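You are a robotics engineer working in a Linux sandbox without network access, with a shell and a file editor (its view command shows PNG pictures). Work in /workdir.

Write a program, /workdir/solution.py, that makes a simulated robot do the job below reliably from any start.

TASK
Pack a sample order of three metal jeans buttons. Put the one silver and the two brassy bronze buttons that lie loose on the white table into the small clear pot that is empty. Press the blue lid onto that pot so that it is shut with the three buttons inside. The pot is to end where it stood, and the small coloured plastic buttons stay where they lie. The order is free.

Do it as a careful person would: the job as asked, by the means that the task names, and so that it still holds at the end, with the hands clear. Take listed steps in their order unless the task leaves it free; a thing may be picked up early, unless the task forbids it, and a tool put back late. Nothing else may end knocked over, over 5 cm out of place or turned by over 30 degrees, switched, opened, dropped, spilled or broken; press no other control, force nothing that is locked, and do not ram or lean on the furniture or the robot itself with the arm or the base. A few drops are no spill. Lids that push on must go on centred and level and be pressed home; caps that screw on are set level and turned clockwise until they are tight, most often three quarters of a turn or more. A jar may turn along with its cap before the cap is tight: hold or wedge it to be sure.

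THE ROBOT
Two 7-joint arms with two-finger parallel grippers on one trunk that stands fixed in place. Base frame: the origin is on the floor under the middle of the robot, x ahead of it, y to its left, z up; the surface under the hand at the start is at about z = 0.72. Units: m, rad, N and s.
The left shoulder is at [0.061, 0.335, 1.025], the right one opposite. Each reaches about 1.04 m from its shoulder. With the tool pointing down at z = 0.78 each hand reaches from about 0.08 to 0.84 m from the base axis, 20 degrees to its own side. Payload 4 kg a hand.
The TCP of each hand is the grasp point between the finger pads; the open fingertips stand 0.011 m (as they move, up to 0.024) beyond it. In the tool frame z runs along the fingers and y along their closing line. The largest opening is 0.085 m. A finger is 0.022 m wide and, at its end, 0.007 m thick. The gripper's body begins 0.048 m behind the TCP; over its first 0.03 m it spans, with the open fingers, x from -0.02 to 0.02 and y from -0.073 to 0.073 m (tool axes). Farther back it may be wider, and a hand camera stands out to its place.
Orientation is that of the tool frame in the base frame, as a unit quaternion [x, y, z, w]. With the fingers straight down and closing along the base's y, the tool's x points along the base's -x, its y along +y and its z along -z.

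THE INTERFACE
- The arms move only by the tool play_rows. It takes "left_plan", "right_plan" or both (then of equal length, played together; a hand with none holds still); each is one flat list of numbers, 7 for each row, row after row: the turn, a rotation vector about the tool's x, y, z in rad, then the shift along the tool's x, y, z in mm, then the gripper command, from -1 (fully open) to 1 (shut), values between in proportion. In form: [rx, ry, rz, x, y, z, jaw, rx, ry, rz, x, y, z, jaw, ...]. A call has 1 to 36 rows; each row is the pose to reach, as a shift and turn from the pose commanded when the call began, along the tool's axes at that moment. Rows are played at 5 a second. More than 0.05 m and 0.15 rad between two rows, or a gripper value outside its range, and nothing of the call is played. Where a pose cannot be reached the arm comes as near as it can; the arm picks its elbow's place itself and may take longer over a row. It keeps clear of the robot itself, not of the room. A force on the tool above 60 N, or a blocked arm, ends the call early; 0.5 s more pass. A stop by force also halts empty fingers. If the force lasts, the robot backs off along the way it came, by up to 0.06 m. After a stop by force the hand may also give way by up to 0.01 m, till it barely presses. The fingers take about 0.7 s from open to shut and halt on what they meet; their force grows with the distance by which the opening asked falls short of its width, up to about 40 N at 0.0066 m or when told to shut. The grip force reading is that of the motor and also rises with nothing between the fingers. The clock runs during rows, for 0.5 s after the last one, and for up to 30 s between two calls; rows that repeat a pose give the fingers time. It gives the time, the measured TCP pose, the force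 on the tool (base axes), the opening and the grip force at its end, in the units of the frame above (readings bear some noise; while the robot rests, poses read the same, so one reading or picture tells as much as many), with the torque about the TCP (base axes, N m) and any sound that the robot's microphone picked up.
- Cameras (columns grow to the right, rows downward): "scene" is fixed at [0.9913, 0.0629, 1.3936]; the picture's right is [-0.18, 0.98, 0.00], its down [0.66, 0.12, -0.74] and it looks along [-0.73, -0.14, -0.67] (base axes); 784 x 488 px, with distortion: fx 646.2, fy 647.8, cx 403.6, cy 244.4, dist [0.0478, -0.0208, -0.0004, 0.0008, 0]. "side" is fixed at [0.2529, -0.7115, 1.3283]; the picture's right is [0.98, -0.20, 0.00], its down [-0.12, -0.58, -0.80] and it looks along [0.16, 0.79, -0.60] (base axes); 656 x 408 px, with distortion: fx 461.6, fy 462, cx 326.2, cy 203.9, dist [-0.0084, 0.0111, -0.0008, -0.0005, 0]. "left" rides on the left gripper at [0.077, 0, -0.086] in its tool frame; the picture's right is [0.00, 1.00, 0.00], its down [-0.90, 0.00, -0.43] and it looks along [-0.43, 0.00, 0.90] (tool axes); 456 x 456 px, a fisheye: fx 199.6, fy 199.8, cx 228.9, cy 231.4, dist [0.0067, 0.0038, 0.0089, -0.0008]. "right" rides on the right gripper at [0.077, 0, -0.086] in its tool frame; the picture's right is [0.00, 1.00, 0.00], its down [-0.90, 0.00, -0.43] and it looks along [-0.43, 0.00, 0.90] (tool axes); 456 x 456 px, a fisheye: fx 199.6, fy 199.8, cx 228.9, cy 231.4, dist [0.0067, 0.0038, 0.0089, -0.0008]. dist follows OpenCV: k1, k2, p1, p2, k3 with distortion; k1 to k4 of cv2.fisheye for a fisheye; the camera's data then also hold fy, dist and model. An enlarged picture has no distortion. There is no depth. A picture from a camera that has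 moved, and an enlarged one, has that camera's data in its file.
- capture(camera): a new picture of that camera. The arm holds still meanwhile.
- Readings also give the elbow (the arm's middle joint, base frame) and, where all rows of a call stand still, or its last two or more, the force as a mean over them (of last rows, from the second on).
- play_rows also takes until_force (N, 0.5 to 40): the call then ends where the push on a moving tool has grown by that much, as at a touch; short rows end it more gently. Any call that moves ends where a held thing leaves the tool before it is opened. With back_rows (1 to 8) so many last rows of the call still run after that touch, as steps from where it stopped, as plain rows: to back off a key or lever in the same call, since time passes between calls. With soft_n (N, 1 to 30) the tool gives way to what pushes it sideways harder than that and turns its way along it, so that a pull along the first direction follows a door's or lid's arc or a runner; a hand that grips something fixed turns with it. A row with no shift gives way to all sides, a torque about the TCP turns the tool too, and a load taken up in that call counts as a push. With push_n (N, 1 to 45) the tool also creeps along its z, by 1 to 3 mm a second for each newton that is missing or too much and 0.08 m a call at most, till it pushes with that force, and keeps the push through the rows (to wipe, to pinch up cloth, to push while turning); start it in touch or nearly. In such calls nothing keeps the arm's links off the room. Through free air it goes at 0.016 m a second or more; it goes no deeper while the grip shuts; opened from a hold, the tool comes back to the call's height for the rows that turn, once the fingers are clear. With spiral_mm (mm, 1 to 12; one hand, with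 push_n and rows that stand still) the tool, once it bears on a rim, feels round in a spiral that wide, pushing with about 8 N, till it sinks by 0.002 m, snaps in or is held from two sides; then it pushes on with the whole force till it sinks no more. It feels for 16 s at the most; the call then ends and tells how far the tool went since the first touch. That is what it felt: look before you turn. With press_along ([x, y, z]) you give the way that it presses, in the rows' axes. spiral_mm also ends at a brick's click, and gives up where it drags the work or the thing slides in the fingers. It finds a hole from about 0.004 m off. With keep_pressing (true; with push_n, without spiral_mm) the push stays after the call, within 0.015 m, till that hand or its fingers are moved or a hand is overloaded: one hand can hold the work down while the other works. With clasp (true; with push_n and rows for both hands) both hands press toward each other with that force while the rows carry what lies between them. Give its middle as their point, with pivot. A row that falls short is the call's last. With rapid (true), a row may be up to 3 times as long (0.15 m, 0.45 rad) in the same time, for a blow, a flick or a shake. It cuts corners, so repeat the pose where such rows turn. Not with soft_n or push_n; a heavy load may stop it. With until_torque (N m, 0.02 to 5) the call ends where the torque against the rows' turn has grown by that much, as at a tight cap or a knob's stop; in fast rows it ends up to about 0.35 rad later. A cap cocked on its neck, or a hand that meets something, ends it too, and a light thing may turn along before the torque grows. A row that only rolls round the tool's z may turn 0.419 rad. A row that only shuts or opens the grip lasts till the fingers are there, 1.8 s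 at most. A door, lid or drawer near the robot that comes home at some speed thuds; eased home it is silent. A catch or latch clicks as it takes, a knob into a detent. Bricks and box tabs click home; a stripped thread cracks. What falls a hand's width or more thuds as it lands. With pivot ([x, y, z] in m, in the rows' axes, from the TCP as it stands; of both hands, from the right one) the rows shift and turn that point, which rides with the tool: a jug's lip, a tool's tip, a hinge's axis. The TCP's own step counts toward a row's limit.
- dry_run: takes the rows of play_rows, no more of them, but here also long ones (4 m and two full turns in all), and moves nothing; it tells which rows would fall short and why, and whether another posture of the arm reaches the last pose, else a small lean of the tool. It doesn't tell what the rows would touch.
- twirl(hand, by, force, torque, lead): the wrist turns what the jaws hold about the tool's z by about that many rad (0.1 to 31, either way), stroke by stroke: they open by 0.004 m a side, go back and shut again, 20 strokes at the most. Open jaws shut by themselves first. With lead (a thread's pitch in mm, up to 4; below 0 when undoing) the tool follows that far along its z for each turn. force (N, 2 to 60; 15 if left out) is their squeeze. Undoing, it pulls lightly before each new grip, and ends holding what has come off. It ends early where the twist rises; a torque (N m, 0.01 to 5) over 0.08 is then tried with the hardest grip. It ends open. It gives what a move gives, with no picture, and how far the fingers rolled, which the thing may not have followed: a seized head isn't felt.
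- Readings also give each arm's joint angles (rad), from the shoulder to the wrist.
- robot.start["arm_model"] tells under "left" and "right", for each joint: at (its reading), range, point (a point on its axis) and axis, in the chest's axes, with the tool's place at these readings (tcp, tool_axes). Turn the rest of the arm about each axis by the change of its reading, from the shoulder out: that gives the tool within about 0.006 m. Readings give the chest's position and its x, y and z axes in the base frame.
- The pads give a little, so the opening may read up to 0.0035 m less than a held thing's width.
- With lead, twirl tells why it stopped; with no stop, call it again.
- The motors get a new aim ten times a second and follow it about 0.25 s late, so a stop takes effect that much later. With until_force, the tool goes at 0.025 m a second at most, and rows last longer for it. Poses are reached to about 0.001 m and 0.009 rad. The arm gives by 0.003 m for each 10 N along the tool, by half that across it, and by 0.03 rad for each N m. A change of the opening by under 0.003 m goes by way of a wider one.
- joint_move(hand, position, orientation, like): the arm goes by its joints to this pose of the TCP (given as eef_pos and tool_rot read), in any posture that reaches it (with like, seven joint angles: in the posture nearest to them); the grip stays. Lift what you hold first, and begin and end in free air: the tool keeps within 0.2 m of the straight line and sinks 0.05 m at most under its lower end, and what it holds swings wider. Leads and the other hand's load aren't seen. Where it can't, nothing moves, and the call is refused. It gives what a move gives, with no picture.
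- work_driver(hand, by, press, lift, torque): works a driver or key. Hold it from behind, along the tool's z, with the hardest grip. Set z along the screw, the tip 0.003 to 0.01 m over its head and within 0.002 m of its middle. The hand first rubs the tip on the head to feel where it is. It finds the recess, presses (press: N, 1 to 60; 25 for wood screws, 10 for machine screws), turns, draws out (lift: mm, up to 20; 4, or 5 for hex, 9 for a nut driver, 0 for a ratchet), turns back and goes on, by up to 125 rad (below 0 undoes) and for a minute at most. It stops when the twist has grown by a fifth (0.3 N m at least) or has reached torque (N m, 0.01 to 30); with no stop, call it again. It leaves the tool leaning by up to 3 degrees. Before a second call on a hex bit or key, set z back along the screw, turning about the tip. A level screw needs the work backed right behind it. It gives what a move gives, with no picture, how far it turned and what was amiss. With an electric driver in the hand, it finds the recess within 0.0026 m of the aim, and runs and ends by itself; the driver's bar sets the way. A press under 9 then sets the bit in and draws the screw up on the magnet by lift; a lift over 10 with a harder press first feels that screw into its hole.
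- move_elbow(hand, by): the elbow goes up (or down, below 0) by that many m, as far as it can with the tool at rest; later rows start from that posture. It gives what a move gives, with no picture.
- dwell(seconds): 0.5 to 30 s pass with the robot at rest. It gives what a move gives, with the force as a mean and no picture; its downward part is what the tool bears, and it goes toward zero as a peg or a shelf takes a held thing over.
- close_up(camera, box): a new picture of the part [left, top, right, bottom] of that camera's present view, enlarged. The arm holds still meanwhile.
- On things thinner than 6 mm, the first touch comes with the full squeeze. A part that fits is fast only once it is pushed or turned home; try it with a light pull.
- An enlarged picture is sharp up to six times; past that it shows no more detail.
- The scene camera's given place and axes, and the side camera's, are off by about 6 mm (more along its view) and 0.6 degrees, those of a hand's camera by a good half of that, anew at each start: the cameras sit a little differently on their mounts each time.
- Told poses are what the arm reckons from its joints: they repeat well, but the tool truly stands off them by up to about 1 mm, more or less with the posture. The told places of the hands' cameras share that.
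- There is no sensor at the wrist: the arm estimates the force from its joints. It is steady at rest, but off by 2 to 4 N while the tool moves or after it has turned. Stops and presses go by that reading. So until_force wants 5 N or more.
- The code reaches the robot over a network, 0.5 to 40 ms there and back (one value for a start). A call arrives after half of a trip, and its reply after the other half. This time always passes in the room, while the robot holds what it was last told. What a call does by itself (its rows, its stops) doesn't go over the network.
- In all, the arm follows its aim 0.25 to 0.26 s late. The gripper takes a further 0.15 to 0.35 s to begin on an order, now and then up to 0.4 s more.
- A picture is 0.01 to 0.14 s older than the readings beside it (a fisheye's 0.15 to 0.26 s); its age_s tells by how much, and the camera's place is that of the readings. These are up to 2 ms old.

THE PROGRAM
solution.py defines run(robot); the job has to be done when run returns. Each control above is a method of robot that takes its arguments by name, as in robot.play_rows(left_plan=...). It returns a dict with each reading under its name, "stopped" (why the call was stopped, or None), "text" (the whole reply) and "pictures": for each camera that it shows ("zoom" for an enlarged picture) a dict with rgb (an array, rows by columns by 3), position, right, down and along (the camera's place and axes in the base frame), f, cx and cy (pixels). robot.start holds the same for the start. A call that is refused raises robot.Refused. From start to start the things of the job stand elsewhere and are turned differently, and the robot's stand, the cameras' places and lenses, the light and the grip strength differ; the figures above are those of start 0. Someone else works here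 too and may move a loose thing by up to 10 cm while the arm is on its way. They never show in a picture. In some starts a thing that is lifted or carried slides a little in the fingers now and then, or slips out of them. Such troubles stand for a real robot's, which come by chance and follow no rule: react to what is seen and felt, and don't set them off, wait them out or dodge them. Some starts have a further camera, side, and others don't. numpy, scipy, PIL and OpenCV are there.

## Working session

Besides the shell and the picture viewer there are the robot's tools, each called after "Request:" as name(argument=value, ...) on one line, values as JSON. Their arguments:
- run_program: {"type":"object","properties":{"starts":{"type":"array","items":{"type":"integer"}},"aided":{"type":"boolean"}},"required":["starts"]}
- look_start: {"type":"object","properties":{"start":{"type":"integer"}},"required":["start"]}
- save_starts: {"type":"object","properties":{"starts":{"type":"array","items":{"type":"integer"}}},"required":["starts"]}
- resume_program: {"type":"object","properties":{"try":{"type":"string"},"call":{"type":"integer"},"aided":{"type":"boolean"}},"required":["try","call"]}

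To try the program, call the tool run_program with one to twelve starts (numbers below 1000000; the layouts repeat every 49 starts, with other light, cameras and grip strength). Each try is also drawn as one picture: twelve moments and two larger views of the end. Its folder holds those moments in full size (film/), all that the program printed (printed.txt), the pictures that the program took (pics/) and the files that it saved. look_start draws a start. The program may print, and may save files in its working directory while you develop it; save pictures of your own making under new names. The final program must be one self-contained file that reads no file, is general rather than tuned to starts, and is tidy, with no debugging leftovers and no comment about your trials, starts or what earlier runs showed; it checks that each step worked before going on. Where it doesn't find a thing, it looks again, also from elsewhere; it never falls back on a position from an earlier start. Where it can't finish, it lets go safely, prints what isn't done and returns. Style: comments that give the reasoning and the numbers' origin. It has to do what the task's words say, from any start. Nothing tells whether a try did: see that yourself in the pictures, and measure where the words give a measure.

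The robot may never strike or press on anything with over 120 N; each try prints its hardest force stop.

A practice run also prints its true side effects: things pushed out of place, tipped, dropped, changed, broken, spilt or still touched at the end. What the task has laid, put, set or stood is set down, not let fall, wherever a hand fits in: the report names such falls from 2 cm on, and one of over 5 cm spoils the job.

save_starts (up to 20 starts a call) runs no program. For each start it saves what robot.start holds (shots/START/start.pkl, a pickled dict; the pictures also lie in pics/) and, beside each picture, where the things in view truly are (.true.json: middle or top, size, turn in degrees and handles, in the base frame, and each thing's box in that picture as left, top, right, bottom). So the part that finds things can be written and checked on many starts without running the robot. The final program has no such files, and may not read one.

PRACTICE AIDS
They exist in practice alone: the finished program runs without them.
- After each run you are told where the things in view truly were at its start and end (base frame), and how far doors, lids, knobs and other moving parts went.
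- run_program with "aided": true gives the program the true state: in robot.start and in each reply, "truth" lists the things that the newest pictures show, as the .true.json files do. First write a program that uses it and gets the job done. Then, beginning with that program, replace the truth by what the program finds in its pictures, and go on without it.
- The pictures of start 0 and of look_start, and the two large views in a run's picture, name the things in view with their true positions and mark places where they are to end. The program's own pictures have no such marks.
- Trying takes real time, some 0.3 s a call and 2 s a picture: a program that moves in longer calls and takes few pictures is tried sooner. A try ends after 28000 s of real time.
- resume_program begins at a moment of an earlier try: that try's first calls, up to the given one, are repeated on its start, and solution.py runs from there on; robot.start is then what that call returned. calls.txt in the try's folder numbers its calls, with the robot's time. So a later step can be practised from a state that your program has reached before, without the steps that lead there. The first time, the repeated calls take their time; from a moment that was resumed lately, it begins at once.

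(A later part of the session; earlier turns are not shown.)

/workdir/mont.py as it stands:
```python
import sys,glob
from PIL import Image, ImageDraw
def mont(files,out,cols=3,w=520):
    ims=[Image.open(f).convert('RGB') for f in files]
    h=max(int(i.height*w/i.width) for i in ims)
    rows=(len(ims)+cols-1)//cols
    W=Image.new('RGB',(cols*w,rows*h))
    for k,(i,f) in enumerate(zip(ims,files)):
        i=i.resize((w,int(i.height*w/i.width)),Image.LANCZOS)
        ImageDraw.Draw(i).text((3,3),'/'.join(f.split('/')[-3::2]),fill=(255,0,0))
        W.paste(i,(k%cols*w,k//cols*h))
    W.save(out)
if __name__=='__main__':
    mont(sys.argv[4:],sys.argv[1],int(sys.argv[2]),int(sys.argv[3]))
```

Request:
run_program(starts=[1022,5922,1649,2030,2452,3000,3443,3995,4439,12345,77777,500003])

```text
start 1022: the program ran to its end; ended at 313 s after 212 calls; force stops 0; side effects: none; picture: runs/043_start1022/film.png
truly, at the start (base frame, m): 20 mm jeans button middle [0.491, 0.055, 0.724], turned 77.0 degrees; stock pot middle [0.795, -0.065, 0.742], turned 34.0 degrees; 17 mm bronze jeans button middle [0.41, -0.046, 0.724], turned -66.0 degrees; 17 mm bronze jeans button middle [0.649, -0.232, 0.724], turned 11.0 degrees; pot lid middle [0.72, 0.25, 0.725], turned 90.0 degrees
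truly, at the end (base frame, m): 20 mm jeans button middle [0.795, -0.061, 0.727], turned -180.0 degrees; stock pot middle [0.793, -0.063, 0.742], turned 36.0 degrees; 17 mm bronze jeans button middle [0.814, -0.048, 0.727], turned -23.0 degrees; 17 mm bronze jeans button middle [0.776, -0.076, 0.727], turned 34.0 degrees; big tub lid middle [0.505, -0.65, 0.725], turned 90.0 degrees
Setback: stopped in row 13 (right hand): the held thing left the tool; the commanded pose is now the measured one
Done: the three buttons are in the pot, the lid has snapped shut, and the pot is 2 mm from where it stood.

start 5922: the program ran to its end; ended at 319 s after 212 calls; force stops 0; side effects: none; picture: runs/043_start5922/film.png
truly, at the start (base frame, m): 20 mm jeans button middle [0.491, 0.055, 0.724], turned 77.0 degrees; stock pot middle [0.795, -0.065, 0.742], turned 34.0 degrees; 17 mm bronze jeans button middle [0.41, -0.046, 0.724], turned -66.0 degrees; 17 mm bronze jeans button middle [0.649, -0.232, 0.724], turned 11.0 degrees; pot lid middle [0.72, 0.25, 0.725], turned 90.0 degrees
truly, at the end (base frame, m): 20 mm jeans button middle [0.795, -0.063, 0.727], turned 95.0 degrees; stock pot middle [0.793, -0.065, 0.742], turned 36.0 degrees; 17 mm bronze jeans button middle [0.816, -0.051, 0.727], turned -24.0 degrees; 17 mm bronze jeans button middle [0.774, -0.078, 0.727], turned 36.0 degrees; big tub lid middle [0.505, -0.65, 0.725], turned 90.0 degrees
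Setback: stopped in row 3 (right hand): the held thing left the tool; the commanded pose is now the measured one
Done: the three buttons are in the pot, the lid has snapped shut, and the pot is 2 mm from where it stood.

start 1649: the program ran to its end; ended at 319 s after 215 calls; force stops 0; side effects: none; picture: runs/043_start1649/film.png
truly, at the start (base frame, m): 20 mm jeans button middle [0.541, 0.097, 0.724], turned -56.0 degrees; stock pot middle [0.77, -0.203, 0.742], turned 89.0 degrees; 17 mm bronze jeans button middle [0.554, 0.181, 0.724], turned 116.0 degrees; 17 mm bronze jeans button middle [0.407, -0.069, 0.724], turned 37.0 degrees; pot lid middle [0.67, 0.2, 0.725], turned 90.0 degrees
truly, at the end (base frame, m): 20 mm jeans button middle [0.79, -0.202, 0.727], turned -59.0 degrees; stock pot middle [0.767, -0.203, 0.742], turned 89.0 degrees; 17 mm bronze jeans button middle [0.765, -0.202, 0.727], turned 58.0 degrees; 17 mm bronze jeans button middle [0.743, -0.202, 0.727], turned 36.0 degrees; big tub lid middle [0.455, -0.7, 0.725], turned 90.0 degrees
Done: the three buttons are in the pot, the lid has snapped shut, and the pot is 2 mm from where it stood.

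start 2030: the program ran to its end; ended at 295 s after 197 calls; force stops 0; side effects: none; picture: runs/043_start2030/film.png
truly, at the start (base frame, m): 20 mm jeans button middle [0.401, -0.293, 0.724], turned -124.0 degrees; stock pot middle [0.675, -0.325, 0.742], turned 55.0 degrees; 17 mm bronze jeans button middle [0.375, -0.138, 0.724], turned -152.0 degrees; 17 mm bronze jeans button middle [0.362, 0.037, 0.724], turned -102.0 degrees; pot lid middle [0.57, 0.1, 0.725], turned 90.0 degrees; marker cap middle [0.715, 0.01, 0.73], turned 80.0 degrees; folded cloth middle [0.638, -0.588, 0.722], its own corners [[0.762, -0.706, 0.721], [0.762, -0.463, 0.721], [0.696, -0.462, 0.722], [0.687, -0.714, 0.721]], 61% lying open; packing slip middle [0.72, 0.095, 0.72], its own corners [[0.757, 0.043, 0.72], [0.757, 0.147, 0.72], [0.683, 0.147, 0.72], [0.683, 0.043, 0.72]], 100% lying open; marker pen middle [0.764, 0.003, 0.729], turned 80.0 degrees; 13 mm shank button middle [0.75, -0.26, 0.723], turned 140.0 degrees
truly, at the end (base frame, m): 20 mm jeans button middle [0.693, -0.337, 0.727], turned -153.0 degrees; stock pot middle [0.677, -0.326, 0.742], turned 56.0 degrees; 17 mm bronze jeans button middle [0.674, -0.323, 0.727], turned 173.0 degrees; 17 mm bronze jeans button middle [0.657, -0.313, 0.727], turned -137.0 degrees; pot lid middle [0.677, -0.326, 0.764], turned 56.0 degrees; folded cloth middle [0.638, -0.588, 0.722], its own corners [[0.762, -0.706, 0.721], [0.762, -0.463, 0.721], [0.696, -0.462, 0.722], [0.687, -0.714, 0.721]], 61% lying open; big tub lid middle [0.355, -0.8, 0.725], turned 90.0 degrees
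Done: the three buttons are in the pot, the lid has snapped shut, and the pot is 2 mm from where it stood.

start 2452: the program ran to its end; ended at 316 s after 207 calls; force stops 0; side effects: none; picture: runs/043_start2452/film.png
truly, at the start (base frame, m): 20 mm jeans button middle [0.429, -0.225, 0.724], turned -130.0 degrees; stock pot middle [0.487, -0.011, 0.742], turned -14.0 degrees; 17 mm bronze jeans button middle [0.211, -0.161, 0.724], turned 43.0 degrees; 17 mm bronze jeans button middle [0.299, 0.024, 0.724], turned -151.0 degrees; pot lid middle [0.52, 0.15, 0.725], turned 90.0 degrees; packing slip middle [0.67, 0.145, 0.72], its own corners [[0.707, 0.093, 0.72], [0.707, 0.197, 0.72], [0.633, 0.197, 0.72], [0.633, 0.093, 0.72]], 100% lying open; marker cap middle [0.665, 0.06, 0.73], turned 80.0 degrees; 13 mm shank button middle [0.7, -0.21, 0.723], turned 140.0 degrees; marker pen middle [0.714, 0.053, 0.729], turned 80.0 degrees; folded cloth middle [0.588, -0.538, 0.722], its own corners [[0.712, -0.656, 0.721], [0.712, -0.413, 0.721], [0.646, -0.412, 0.722], [0.637, -0.664, 0.721]], 61% lying open
truly, at the end (base frame, m): 20 mm jeans button middle [0.491, 0.012, 0.727], turned -41.0 degrees; stock pot middle [0.487, -0.011, 0.742], turned -14.0 degrees; 17 mm bronze jeans button middle [0.464, -0.009, 0.727], turned 48.0 degrees; 17 mm bronze jeans button middle [0.498, -0.028, 0.727], turned 174.0 degrees; folded cloth middle [0.588, -0.538, 0.722], its own corners [[0.712, -0.656, 0.721], [0.712, -0.413, 0.721], [0.646, -0.412, 0.722], [0.637, -0.664, 0.721]], 61% lying open; big tub lid middle [0.305, -0.75, 0.725], turned 90.0 degrees
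Setback: stopped in row 7 (left hand): the held thing left the tool; the commanded pose is now the measured one
Done: the three buttons are in the pot, the lid has snapped shut, and the pot is 1 mm from where it stood.

start 3000: the program ran to its end; ended at 293 s after 194 calls; force stops 0; side effects: none; picture: runs/043_start3000/film.png
truly, at the start (base frame, m): 20 mm jeans button middle [0.331, -0.219, 0.724], turned 26.0 degrees; stock pot middle [0.722, 0.054, 0.742], turned -158.0 degrees; 17 mm bronze jeans button middle [0.384, 0.016, 0.724], turned -9.0 degrees; 17 mm bronze jeans button middle [0.533, -0.21, 0.724], turned 168.0 degrees; folded cloth middle [0.687, -0.438, 0.722], its own corners [[0.812, -0.556, 0.721], [0.812, -0.313, 0.721], [0.746, -0.312, 0.722], [0.736, -0.564, 0.721]], 61% lying open; pot lid middle [0.62, 0.25, 0.725], turned 90.0 degrees; 13 mm shank button middle [0.8, -0.11, 0.723], turned 140.0 degrees; marker cap middle [0.765, 0.16, 0.73], turned 80.0 degrees; packing slip middle [0.77, 0.245, 0.72], its own corners [[0.807, 0.193, 0.72], [0.807, 0.297, 0.72], [0.733, 0.297, 0.72], [0.733, 0.193, 0.72]], 100% lying open; big button tub middle [0.886, -0.481, 0.764], turned 88.0 degrees; 17 mm jeans button middle [0.882, -0.463, 0.728], turned -23.0 degrees
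truly, at the end (base frame, m): 20 mm jeans button middle [0.74, 0.062, 0.727], turned 47.0 degrees; stock pot middle [0.72, 0.054, 0.742], turned -158.0 degrees; 17 mm bronze jeans button middle [0.698, 0.046, 0.727], turned 23.0 degrees; 17 mm bronze jeans button middle [0.719, 0.054, 0.727], turned -118.0 degrees; big tub lid middle [0.405, -0.65, 0.725], turned 90.0 degrees; folded cloth middle [0.687, -0.438, 0.722], its own corners [[0.812, -0.556, 0.721], [0.812, -0.313, 0.721], [0.746, -0.312, 0.722], [0.736, -0.564, 0.721]], 61% lying open
Done: the three buttons are in the pot, the lid has snapped shut, and the pot is 2 mm from where it stood.

start 3443: the program ran to its end; ended at 321 s after 214 calls; force stops 0; side effects: none; picture: runs/043_start3443/film.png
truly, at the start (base frame, m): 20 mm jeans button middle [0.262, -0.347, 0.724], turned -61.0 degrees; stock pot middle [0.506, -0.19, 0.742], turned -83.0 degrees; 17 mm bronze jeans button middle [0.29, 0.018, 0.724], turned 113.0 degrees; 17 mm bronze jeans button middle [0.382, 0.007, 0.724], turned 48.0 degrees; pot lid middle [0.52, 0.1, 0.725], turned 90.0 degrees; marker cap middle [0.665, 0.01, 0.73], turned 80.0 degrees; packing slip middle [0.67, 0.095, 0.72], its own corners [[0.707, 0.043, 0.72], [0.707, 0.147, 0.72], [0.633, 0.147, 0.72], [0.633, 0.043, 0.72]], 100% lying open; 13 mm shank button middle [0.7, -0.26, 0.723], turned 140.0 degrees; marker pen middle [0.714, 0.003, 0.729], turned 80.0 degrees; folded cloth middle [0.588, -0.588, 0.722], its own corners [[0.712, -0.706, 0.721], [0.712, -0.463, 0.721], [0.646, -0.462, 0.722], [0.637, -0.714, 0.721]], 61% lying open; 14 mm shank button middle [0.79, -0.404, 0.723], turned 172.0 degrees; ink pad middle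 [0.8, 0.095, 0.728], turned 90.0 degrees; 20 mm bronze jeans button middle [0.787, -0.064, 0.727], turned -98.0 degrees; sorting pot middle [0.805, -0.075, 0.742], turned 84.0 degrees; 20 mm bronze jeans button middle [0.787, -0.086, 0.727], turned -150.0 degrees; 20 mm bronze jeans button middle [0.805, -0.075, 0.727], turned 104.0 degrees
truly, at the end (base frame, m): 20 mm jeans button middle [0.504, -0.19, 0.728], turned -28.0 degrees; stock pot middle [0.504, -0.192, 0.742], turned -83.0 degrees; 17 mm bronze jeans button middle [0.525, -0.189, 0.727], turned 126.0 degrees; 17 mm bronze jeans button middle [0.482, -0.196, 0.727], turned 68.0 degrees; pot lid middle [0.504, -0.192, 0.764], turned 97.0 degrees; folded cloth middle [0.588, -0.588, 0.722], its own corners [[0.712, -0.706, 0.721], [0.712, -0.463, 0.721], [0.646, -0.462, 0.722], [0.637, -0.714, 0.721]], 61% lying open; big tub lid middle [0.305, -0.8, 0.725], turned 90.0 degrees
Setback: stopped in row 13 (left hand): the held thing left the tool; the commanded pose is now the measured one
Done: the three buttons are in the pot, the lid has snapped shut, and the pot is 2 mm from where it stood.

start 3995: the program ran to its end; ended at 325 s after 221 calls; force stops 0; side effects: none; picture: runs/043_start3995/film.png
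truly, at the start (base frame, m): 20 mm jeans button middle [0.359, -0.451, 0.724], turned -55.0 degrees; stock pot middle [0.698, -0.181, 0.742], turned 159.0 degrees; 17 mm bronze jeans button middle [0.3, -0.309, 0.724], turned 138.0 degrees; 17 mm bronze jeans button middle [0.312, -0.158, 0.724], turned -169.0 degrees; pot lid middle [0.57, 0.1, 0.725], turned 90.0 degrees; marker cap middle [0.715, 0.01, 0.73], turned 80.0 degrees; packing slip middle [0.72, 0.095, 0.72], its own corners [[0.757, 0.043, 0.72], [0.757, 0.147, 0.72], [0.683, 0.147, 0.72], [0.683, 0.043, 0.72]], 100% lying open; marker pen middle [0.764, 0.003, 0.729], turned 80.0 degrees; folded cloth middle [0.637, -0.588, 0.722], its own corners [[0.762, -0.706, 0.721], [0.762, -0.463, 0.721], [0.696, -0.462, 0.722], [0.686, -0.714, 0.721]], 61% lying open
truly, at the end (base frame, m): 20 mm jeans button middle [0.7, -0.18, 0.727], turned -83.0 degrees; stock pot middle [0.701, -0.181, 0.742], turned 159.0 degrees; 17 mm bronze jeans button middle [0.72, -0.188, 0.727], turned 101.0 degrees; 17 mm bronze jeans button middle [0.68, -0.172, 0.727], turned 159.0 degrees; folded cloth middle [0.637, -0.588, 0.722], its own corners [[0.762, -0.706, 0.721], [0.762, -0.463, 0.721], [0.696, -0.462, 0.722], [0.686, -0.714, 0.721]], 61% lying open; big tub lid middle [0.355, -0.8, 0.725], turned 90.0 degrees
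Done: the three buttons are in the pot, the lid has snapped shut, and the pot is 0 mm from where it stood.

start 4439: the program ran to its end; ended at 299 s after 212 calls; force stops 0; side effects: none; picture: runs/043_start4439/film.png
truly, at the start (base frame, m): 20 mm jeans button middle [0.335, -0.36, 0.724], turned -90.0 degrees; stock pot middle [0.53, -0.121, 0.742], turned 6.0 degrees; 17 mm bronze jeans button middle [0.367, -0.042, 0.724], turned 179.0 degrees; 17 mm bronze jeans button middle [0.377, -0.279, 0.724], turned -53.0 degrees; pot lid middle [0.57, 0.1, 0.725], turned 90.0 degrees; marker cap middle [0.715, 0.01, 0.73], turned 80.0 degrees
truly, at the end (base frame, m): 20 mm jeans button middle [0.531, -0.12, 0.727], turned 124.0 degrees; stock pot middle [0.531, -0.12, 0.742], turned 6.0 degrees; 17 mm bronze jeans button middle [0.508, -0.124, 0.727], turned -175.0 degrees; 17 mm bronze jeans button middle [0.552, -0.118, 0.727], turned -56.0 degrees; folded cloth middle [0.638, -0.588, 0.722], its own corners [[0.762, -0.706, 0.721], [0.762, -0.463, 0.721], [0.696, -0.462, 0.722], [0.687, -0.714, 0.721]], 61% lying open; pot lid middle [0.531, -0.12, 0.764], turned 96.0 degrees; big tub lid middle [0.355, -0.8, 0.725], turned 90.0 degrees
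Setback: stopped in row 6 (right hand): the held thing left the tool; the commanded pose is now the measured one
Done: the three buttons are in the pot, the lid has snapped shut, and the pot is 1 mm from where it stood.

start 12345: the program ran to its end; ended at 312 s after 217 calls; force stops 0; side effects: none; picture: runs/043_start12345/film.png
truly, at the start (base frame, m): 20 mm jeans button middle [0.298, -0.081, 0.724], turned -176.0 degrees; stock pot middle [0.523, -0.145, 0.742], turned -128.0 degrees; 17 mm bronze jeans button middle [0.375, 0.144, 0.724], turned 23.0 degrees; 17 mm bronze jeans button middle [0.422, -0.098, 0.724], turned -129.0 degrees; pot lid middle [0.52, 0.2, 0.725], turned 90.0 degrees; packing slip middle [0.67, 0.195, 0.72], its own corners [[0.707, 0.143, 0.72], [0.707, 0.247, 0.72], [0.633, 0.247, 0.72], [0.633, 0.143, 0.72]], 100% lying open; marker cap middle [0.665, 0.11, 0.73], turned 80.0 degrees; marker pen middle [0.714, 0.103, 0.729], turned 80.0 degrees; ink pad middle [0.8, 0.195, 0.728], turned 90.0 degrees; 20 mm bronze jeans button middle [0.787, 0.036, 0.727], turned -98.0 degrees; 20 mm bronze jeans button middle [0.787, 0.014, 0.727], turned -150.0 degrees; sorting pot middle [0.805, 0.025, 0.742], turned 84.0 degrees; folded cloth middle [0.588, -0.488, 0.722], its own corners [[0.712, -0.606, 0.721], [0.712, -0.363, 0.721], [0.646, -0.362, 0.722], [0.637, -0.614, 0.721]], 61% lying open; 20 mm bronze jeans button middle [0.805, 0.025, 0.727], turned 104.0 degrees; 20 mm bronze jeans button middle [0.823, 0.036, 0.727], turned 12.0 degrees; 13 mm shank button middle [0.7, -0.16, 0.723], turned 140.0 degrees
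truly, at the end (base frame, m): 20 mm jeans button middle [0.537, -0.126, 0.727], turned -125.0 degrees; stock pot middle [0.524, -0.143, 0.742], turned -128.0 degrees; 17 mm bronze jeans button middle [0.541, -0.157, 0.727], turned -16.0 degrees; 17 mm bronze jeans button middle [0.511, -0.161, 0.727], turned -66.0 degrees; folded cloth middle [0.588, -0.488, 0.722], its own corners [[0.712, -0.606, 0.721], [0.712, -0.363, 0.721], [0.646, -0.362, 0.722], [0.637, -0.614, 0.721]], 61% lying open; big tub lid middle [0.305, -0.7, 0.725], turned 90.0 degrees; pot lid middle [0.524, -0.143, 0.764], turned 53.0 degrees
truly, parts that move: digital scale tare button slides from 0 (shut) to 2 (open) mm: -0 at the start, -0 to -0 on the way, -0 at the end
Setback: stopped in row 8 (right hand): the held thing left the tool; the commanded pose is now the measured one
Done: the three buttons are in the pot, the lid has snapped shut, and the pot is 1 mm from where it stood.

start 77777: the program ran to its end; ended at 311 s after 213 calls; force stops 0; side effects: none; picture: runs/043_start77777/film.png
truly, at the start (base frame, m): 20 mm jeans button middle [0.327, -0.199, 0.724], turned 167.0 degrees; stock pot middle [0.691, -0.135, 0.742], turned -167.0 degrees; 17 mm bronze jeans button middle [0.427, 0.144, 0.724], turned 32.0 degrees; 17 mm bronze jeans button middle [0.42, -0.068, 0.724], turned 38.0 degrees; pot lid middle [0.57, 0.15, 0.725], turned 90.0 degrees; packing slip middle [0.72, 0.145, 0.72], its own corners [[0.757, 0.093, 0.72], [0.757, 0.197, 0.72], [0.683, 0.197, 0.72], [0.683, 0.093, 0.72]], 100% lying open; marker cap middle [0.715, 0.06, 0.73], turned 80.0 degrees; marker pen middle [0.764, 0.053, 0.729], turned 80.0 degrees
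truly, at the end (base frame, m): 20 mm jeans button middle [0.712, -0.128, 0.727], turned -164.0 degrees; stock pot middle [0.689, -0.134, 0.742], turned -166.0 degrees; 17 mm bronze jeans button middle [0.689, -0.132, 0.727], turned 51.0 degrees; 17 mm bronze jeans button middle [0.667, -0.138, 0.727], turned 53.0 degrees; folded cloth middle [0.638, -0.538, 0.722], its own corners [[0.762, -0.656, 0.721], [0.762, -0.413, 0.721], [0.696, -0.412, 0.722], [0.687, -0.664, 0.721]], 61% lying open; big tub lid middle [0.355, -0.75, 0.725], turned 90.0 degrees
Setback: stopped in row 7 (right hand): the held thing left the tool; the commanded pose is now the measured one
Done: the three buttons are in the pot, the lid has snapped shut, and the pot is 2 mm from where it stood.

start 500003: the program ran to its end; ended at 325 s after 220 calls; force stops 0; side effects: none; picture: runs/043_start500003/film.png
truly, at the start (base frame, m): 20 mm jeans button middle [0.224, -0.107, 0.724], turned -138.0 degrees; stock pot middle [0.564, -0.047, 0.742], turned 29.0 degrees; 17 mm bronze jeans button middle [0.366, 0.088, 0.724], turned -125.0 degrees; 17 mm bronze jeans button middle [0.263, 0.027, 0.724], turned 90.0 degrees; pot lid middle [0.52, 0.15, 0.725], turned 90.0 degrees; 13 mm shank button middle [0.7, -0.21, 0.723], turned 140.0 degrees; packing slip middle [0.67, 0.145, 0.72], its own corners [[0.707, 0.093, 0.72], [0.707, 0.197, 0.72], [0.633, 0.197, 0.72], [0.633, 0.093, 0.72]], 100% lying open; marker cap middle [0.665, 0.06, 0.73], turned 80.0 degrees; marker pen middle [0.714, 0.053, 0.729], turned 80.0 degrees; 20 mm bronze jeans button middle [0.787, -0.036, 0.727], turned -150.0 degrees; sorting pot middle [0.805, -0.025, 0.742], turned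 84.0 degrees; 20 mm bronze jeans button middle [0.787, -0.014, 0.727], turned -98.0 degrees; 20 mm bronze jeans button middle [0.805, -0.025, 0.727], turned 104.0 degrees; 14 mm shank button middle [0.79, -0.354, 0.723], turned 172.0 degrees
truly, at the end (base frame, m): 20 mm jeans button middle [0.554, -0.047, 0.727], turned -91.0 degrees; stock pot middle [0.565, -0.044, 0.742], turned 29.0 degrees; 17 mm bronze jeans button middle [0.575, -0.063, 0.727], turned -179.0 degrees; 17 mm bronze jeans button middle [0.584, -0.033, 0.727], turned 119.0 degrees; folded cloth middle [0.588, -0.538, 0.722], its own corners [[0.712, -0.656, 0.721], [0.712, -0.413, 0.721], [0.646, -0.412, 0.722], [0.637, -0.664, 0.721]], 61% lying open; big tub lid middle [0.305, -0.75, 0.725], turned 90.0 degrees
Setback: stopped in row 7 (right hand): the held thing left the tool; the commanded pose is now the measured one
Done: the three buttons are in the pot, the lid has snapped shut, and the pot is 2 mm from where it stood.
```

```bash
cd /workdir; md5sum solution.py final_043.py runs/043_start1022/solution.py; grep -c "left the tool" runs/043_start*/printed.txt | tr '\n' ' '; python mont.py v/d.png 4 420 $(for s in 1022 5922 1649 2030 2452 3000 3443 3995 4439 12345 77777 500003; do ls runs/043_start$s/film/11_*; done)
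```

```text
391edcd0636f38443e194675552a7fb7  solution.py
391edcd0636f38443e194675552a7fb7  final_043.py
391edcd0636f38443e194675552a7fb7  runs/043_start1022/solution.py
runs/043_start1022/printed.txt:1 runs/043_start12345/printed.txt:1 runs/043_start1649/printed.txt:0 runs/043_start2030/printed.txt:0 runs/043_start2452/printed.txt:1 runs/043_start3000/printed.txt:0 runs/043_start3443/printed.txt:1 runs/043_start3995/printed.txt:0 runs/043_start4439/printed.txt:1 runs/043_start500003/printed.txt:1 runs/043_start5922/printed.txt:1 runs/043_start77777/printed.txt:1 
```

View /workdir/v/d.png

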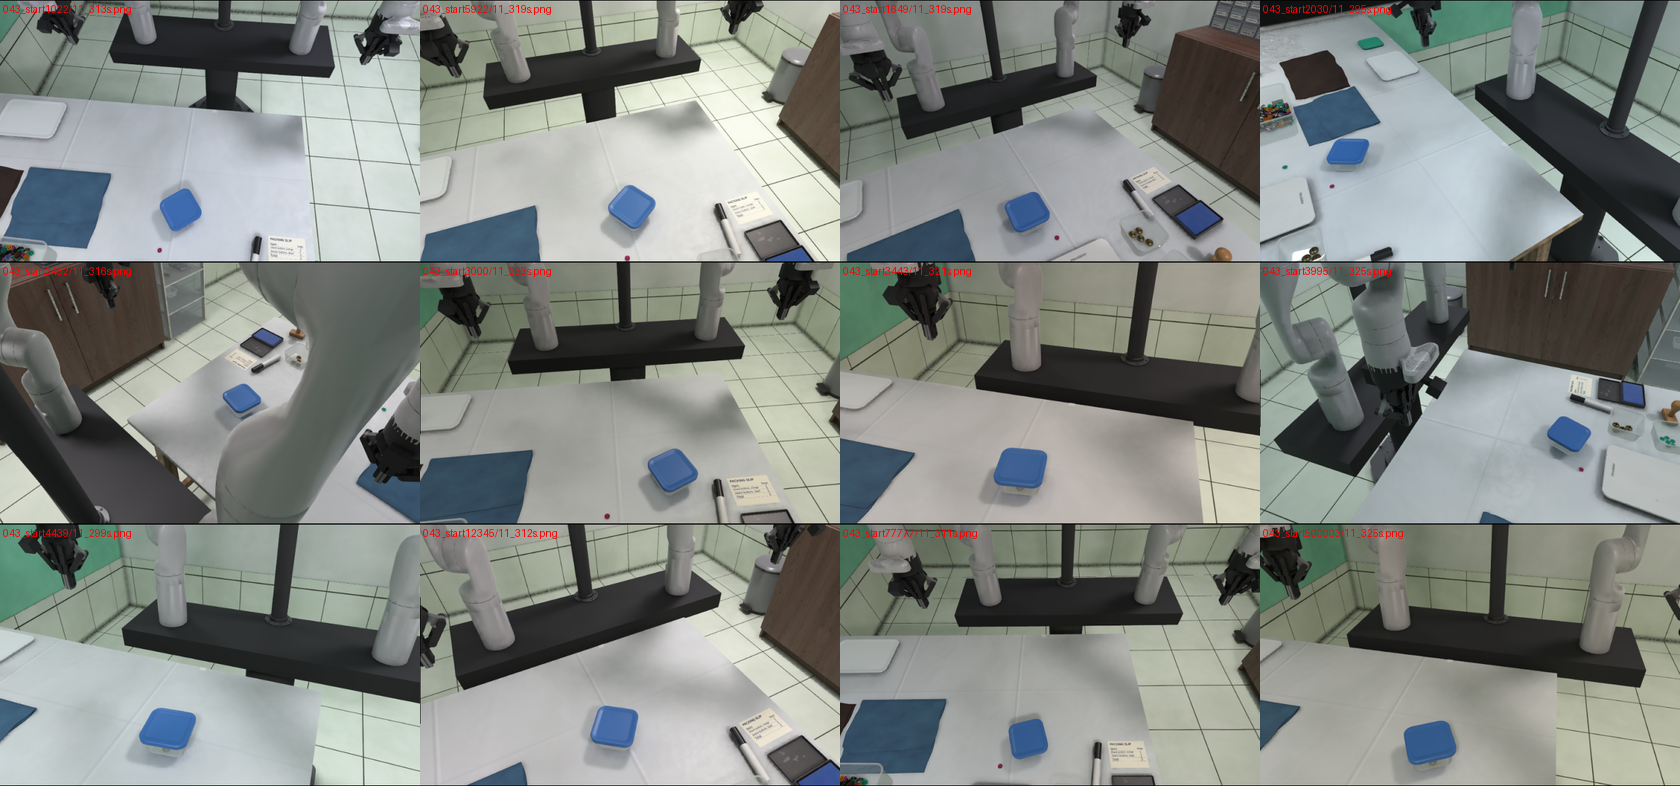

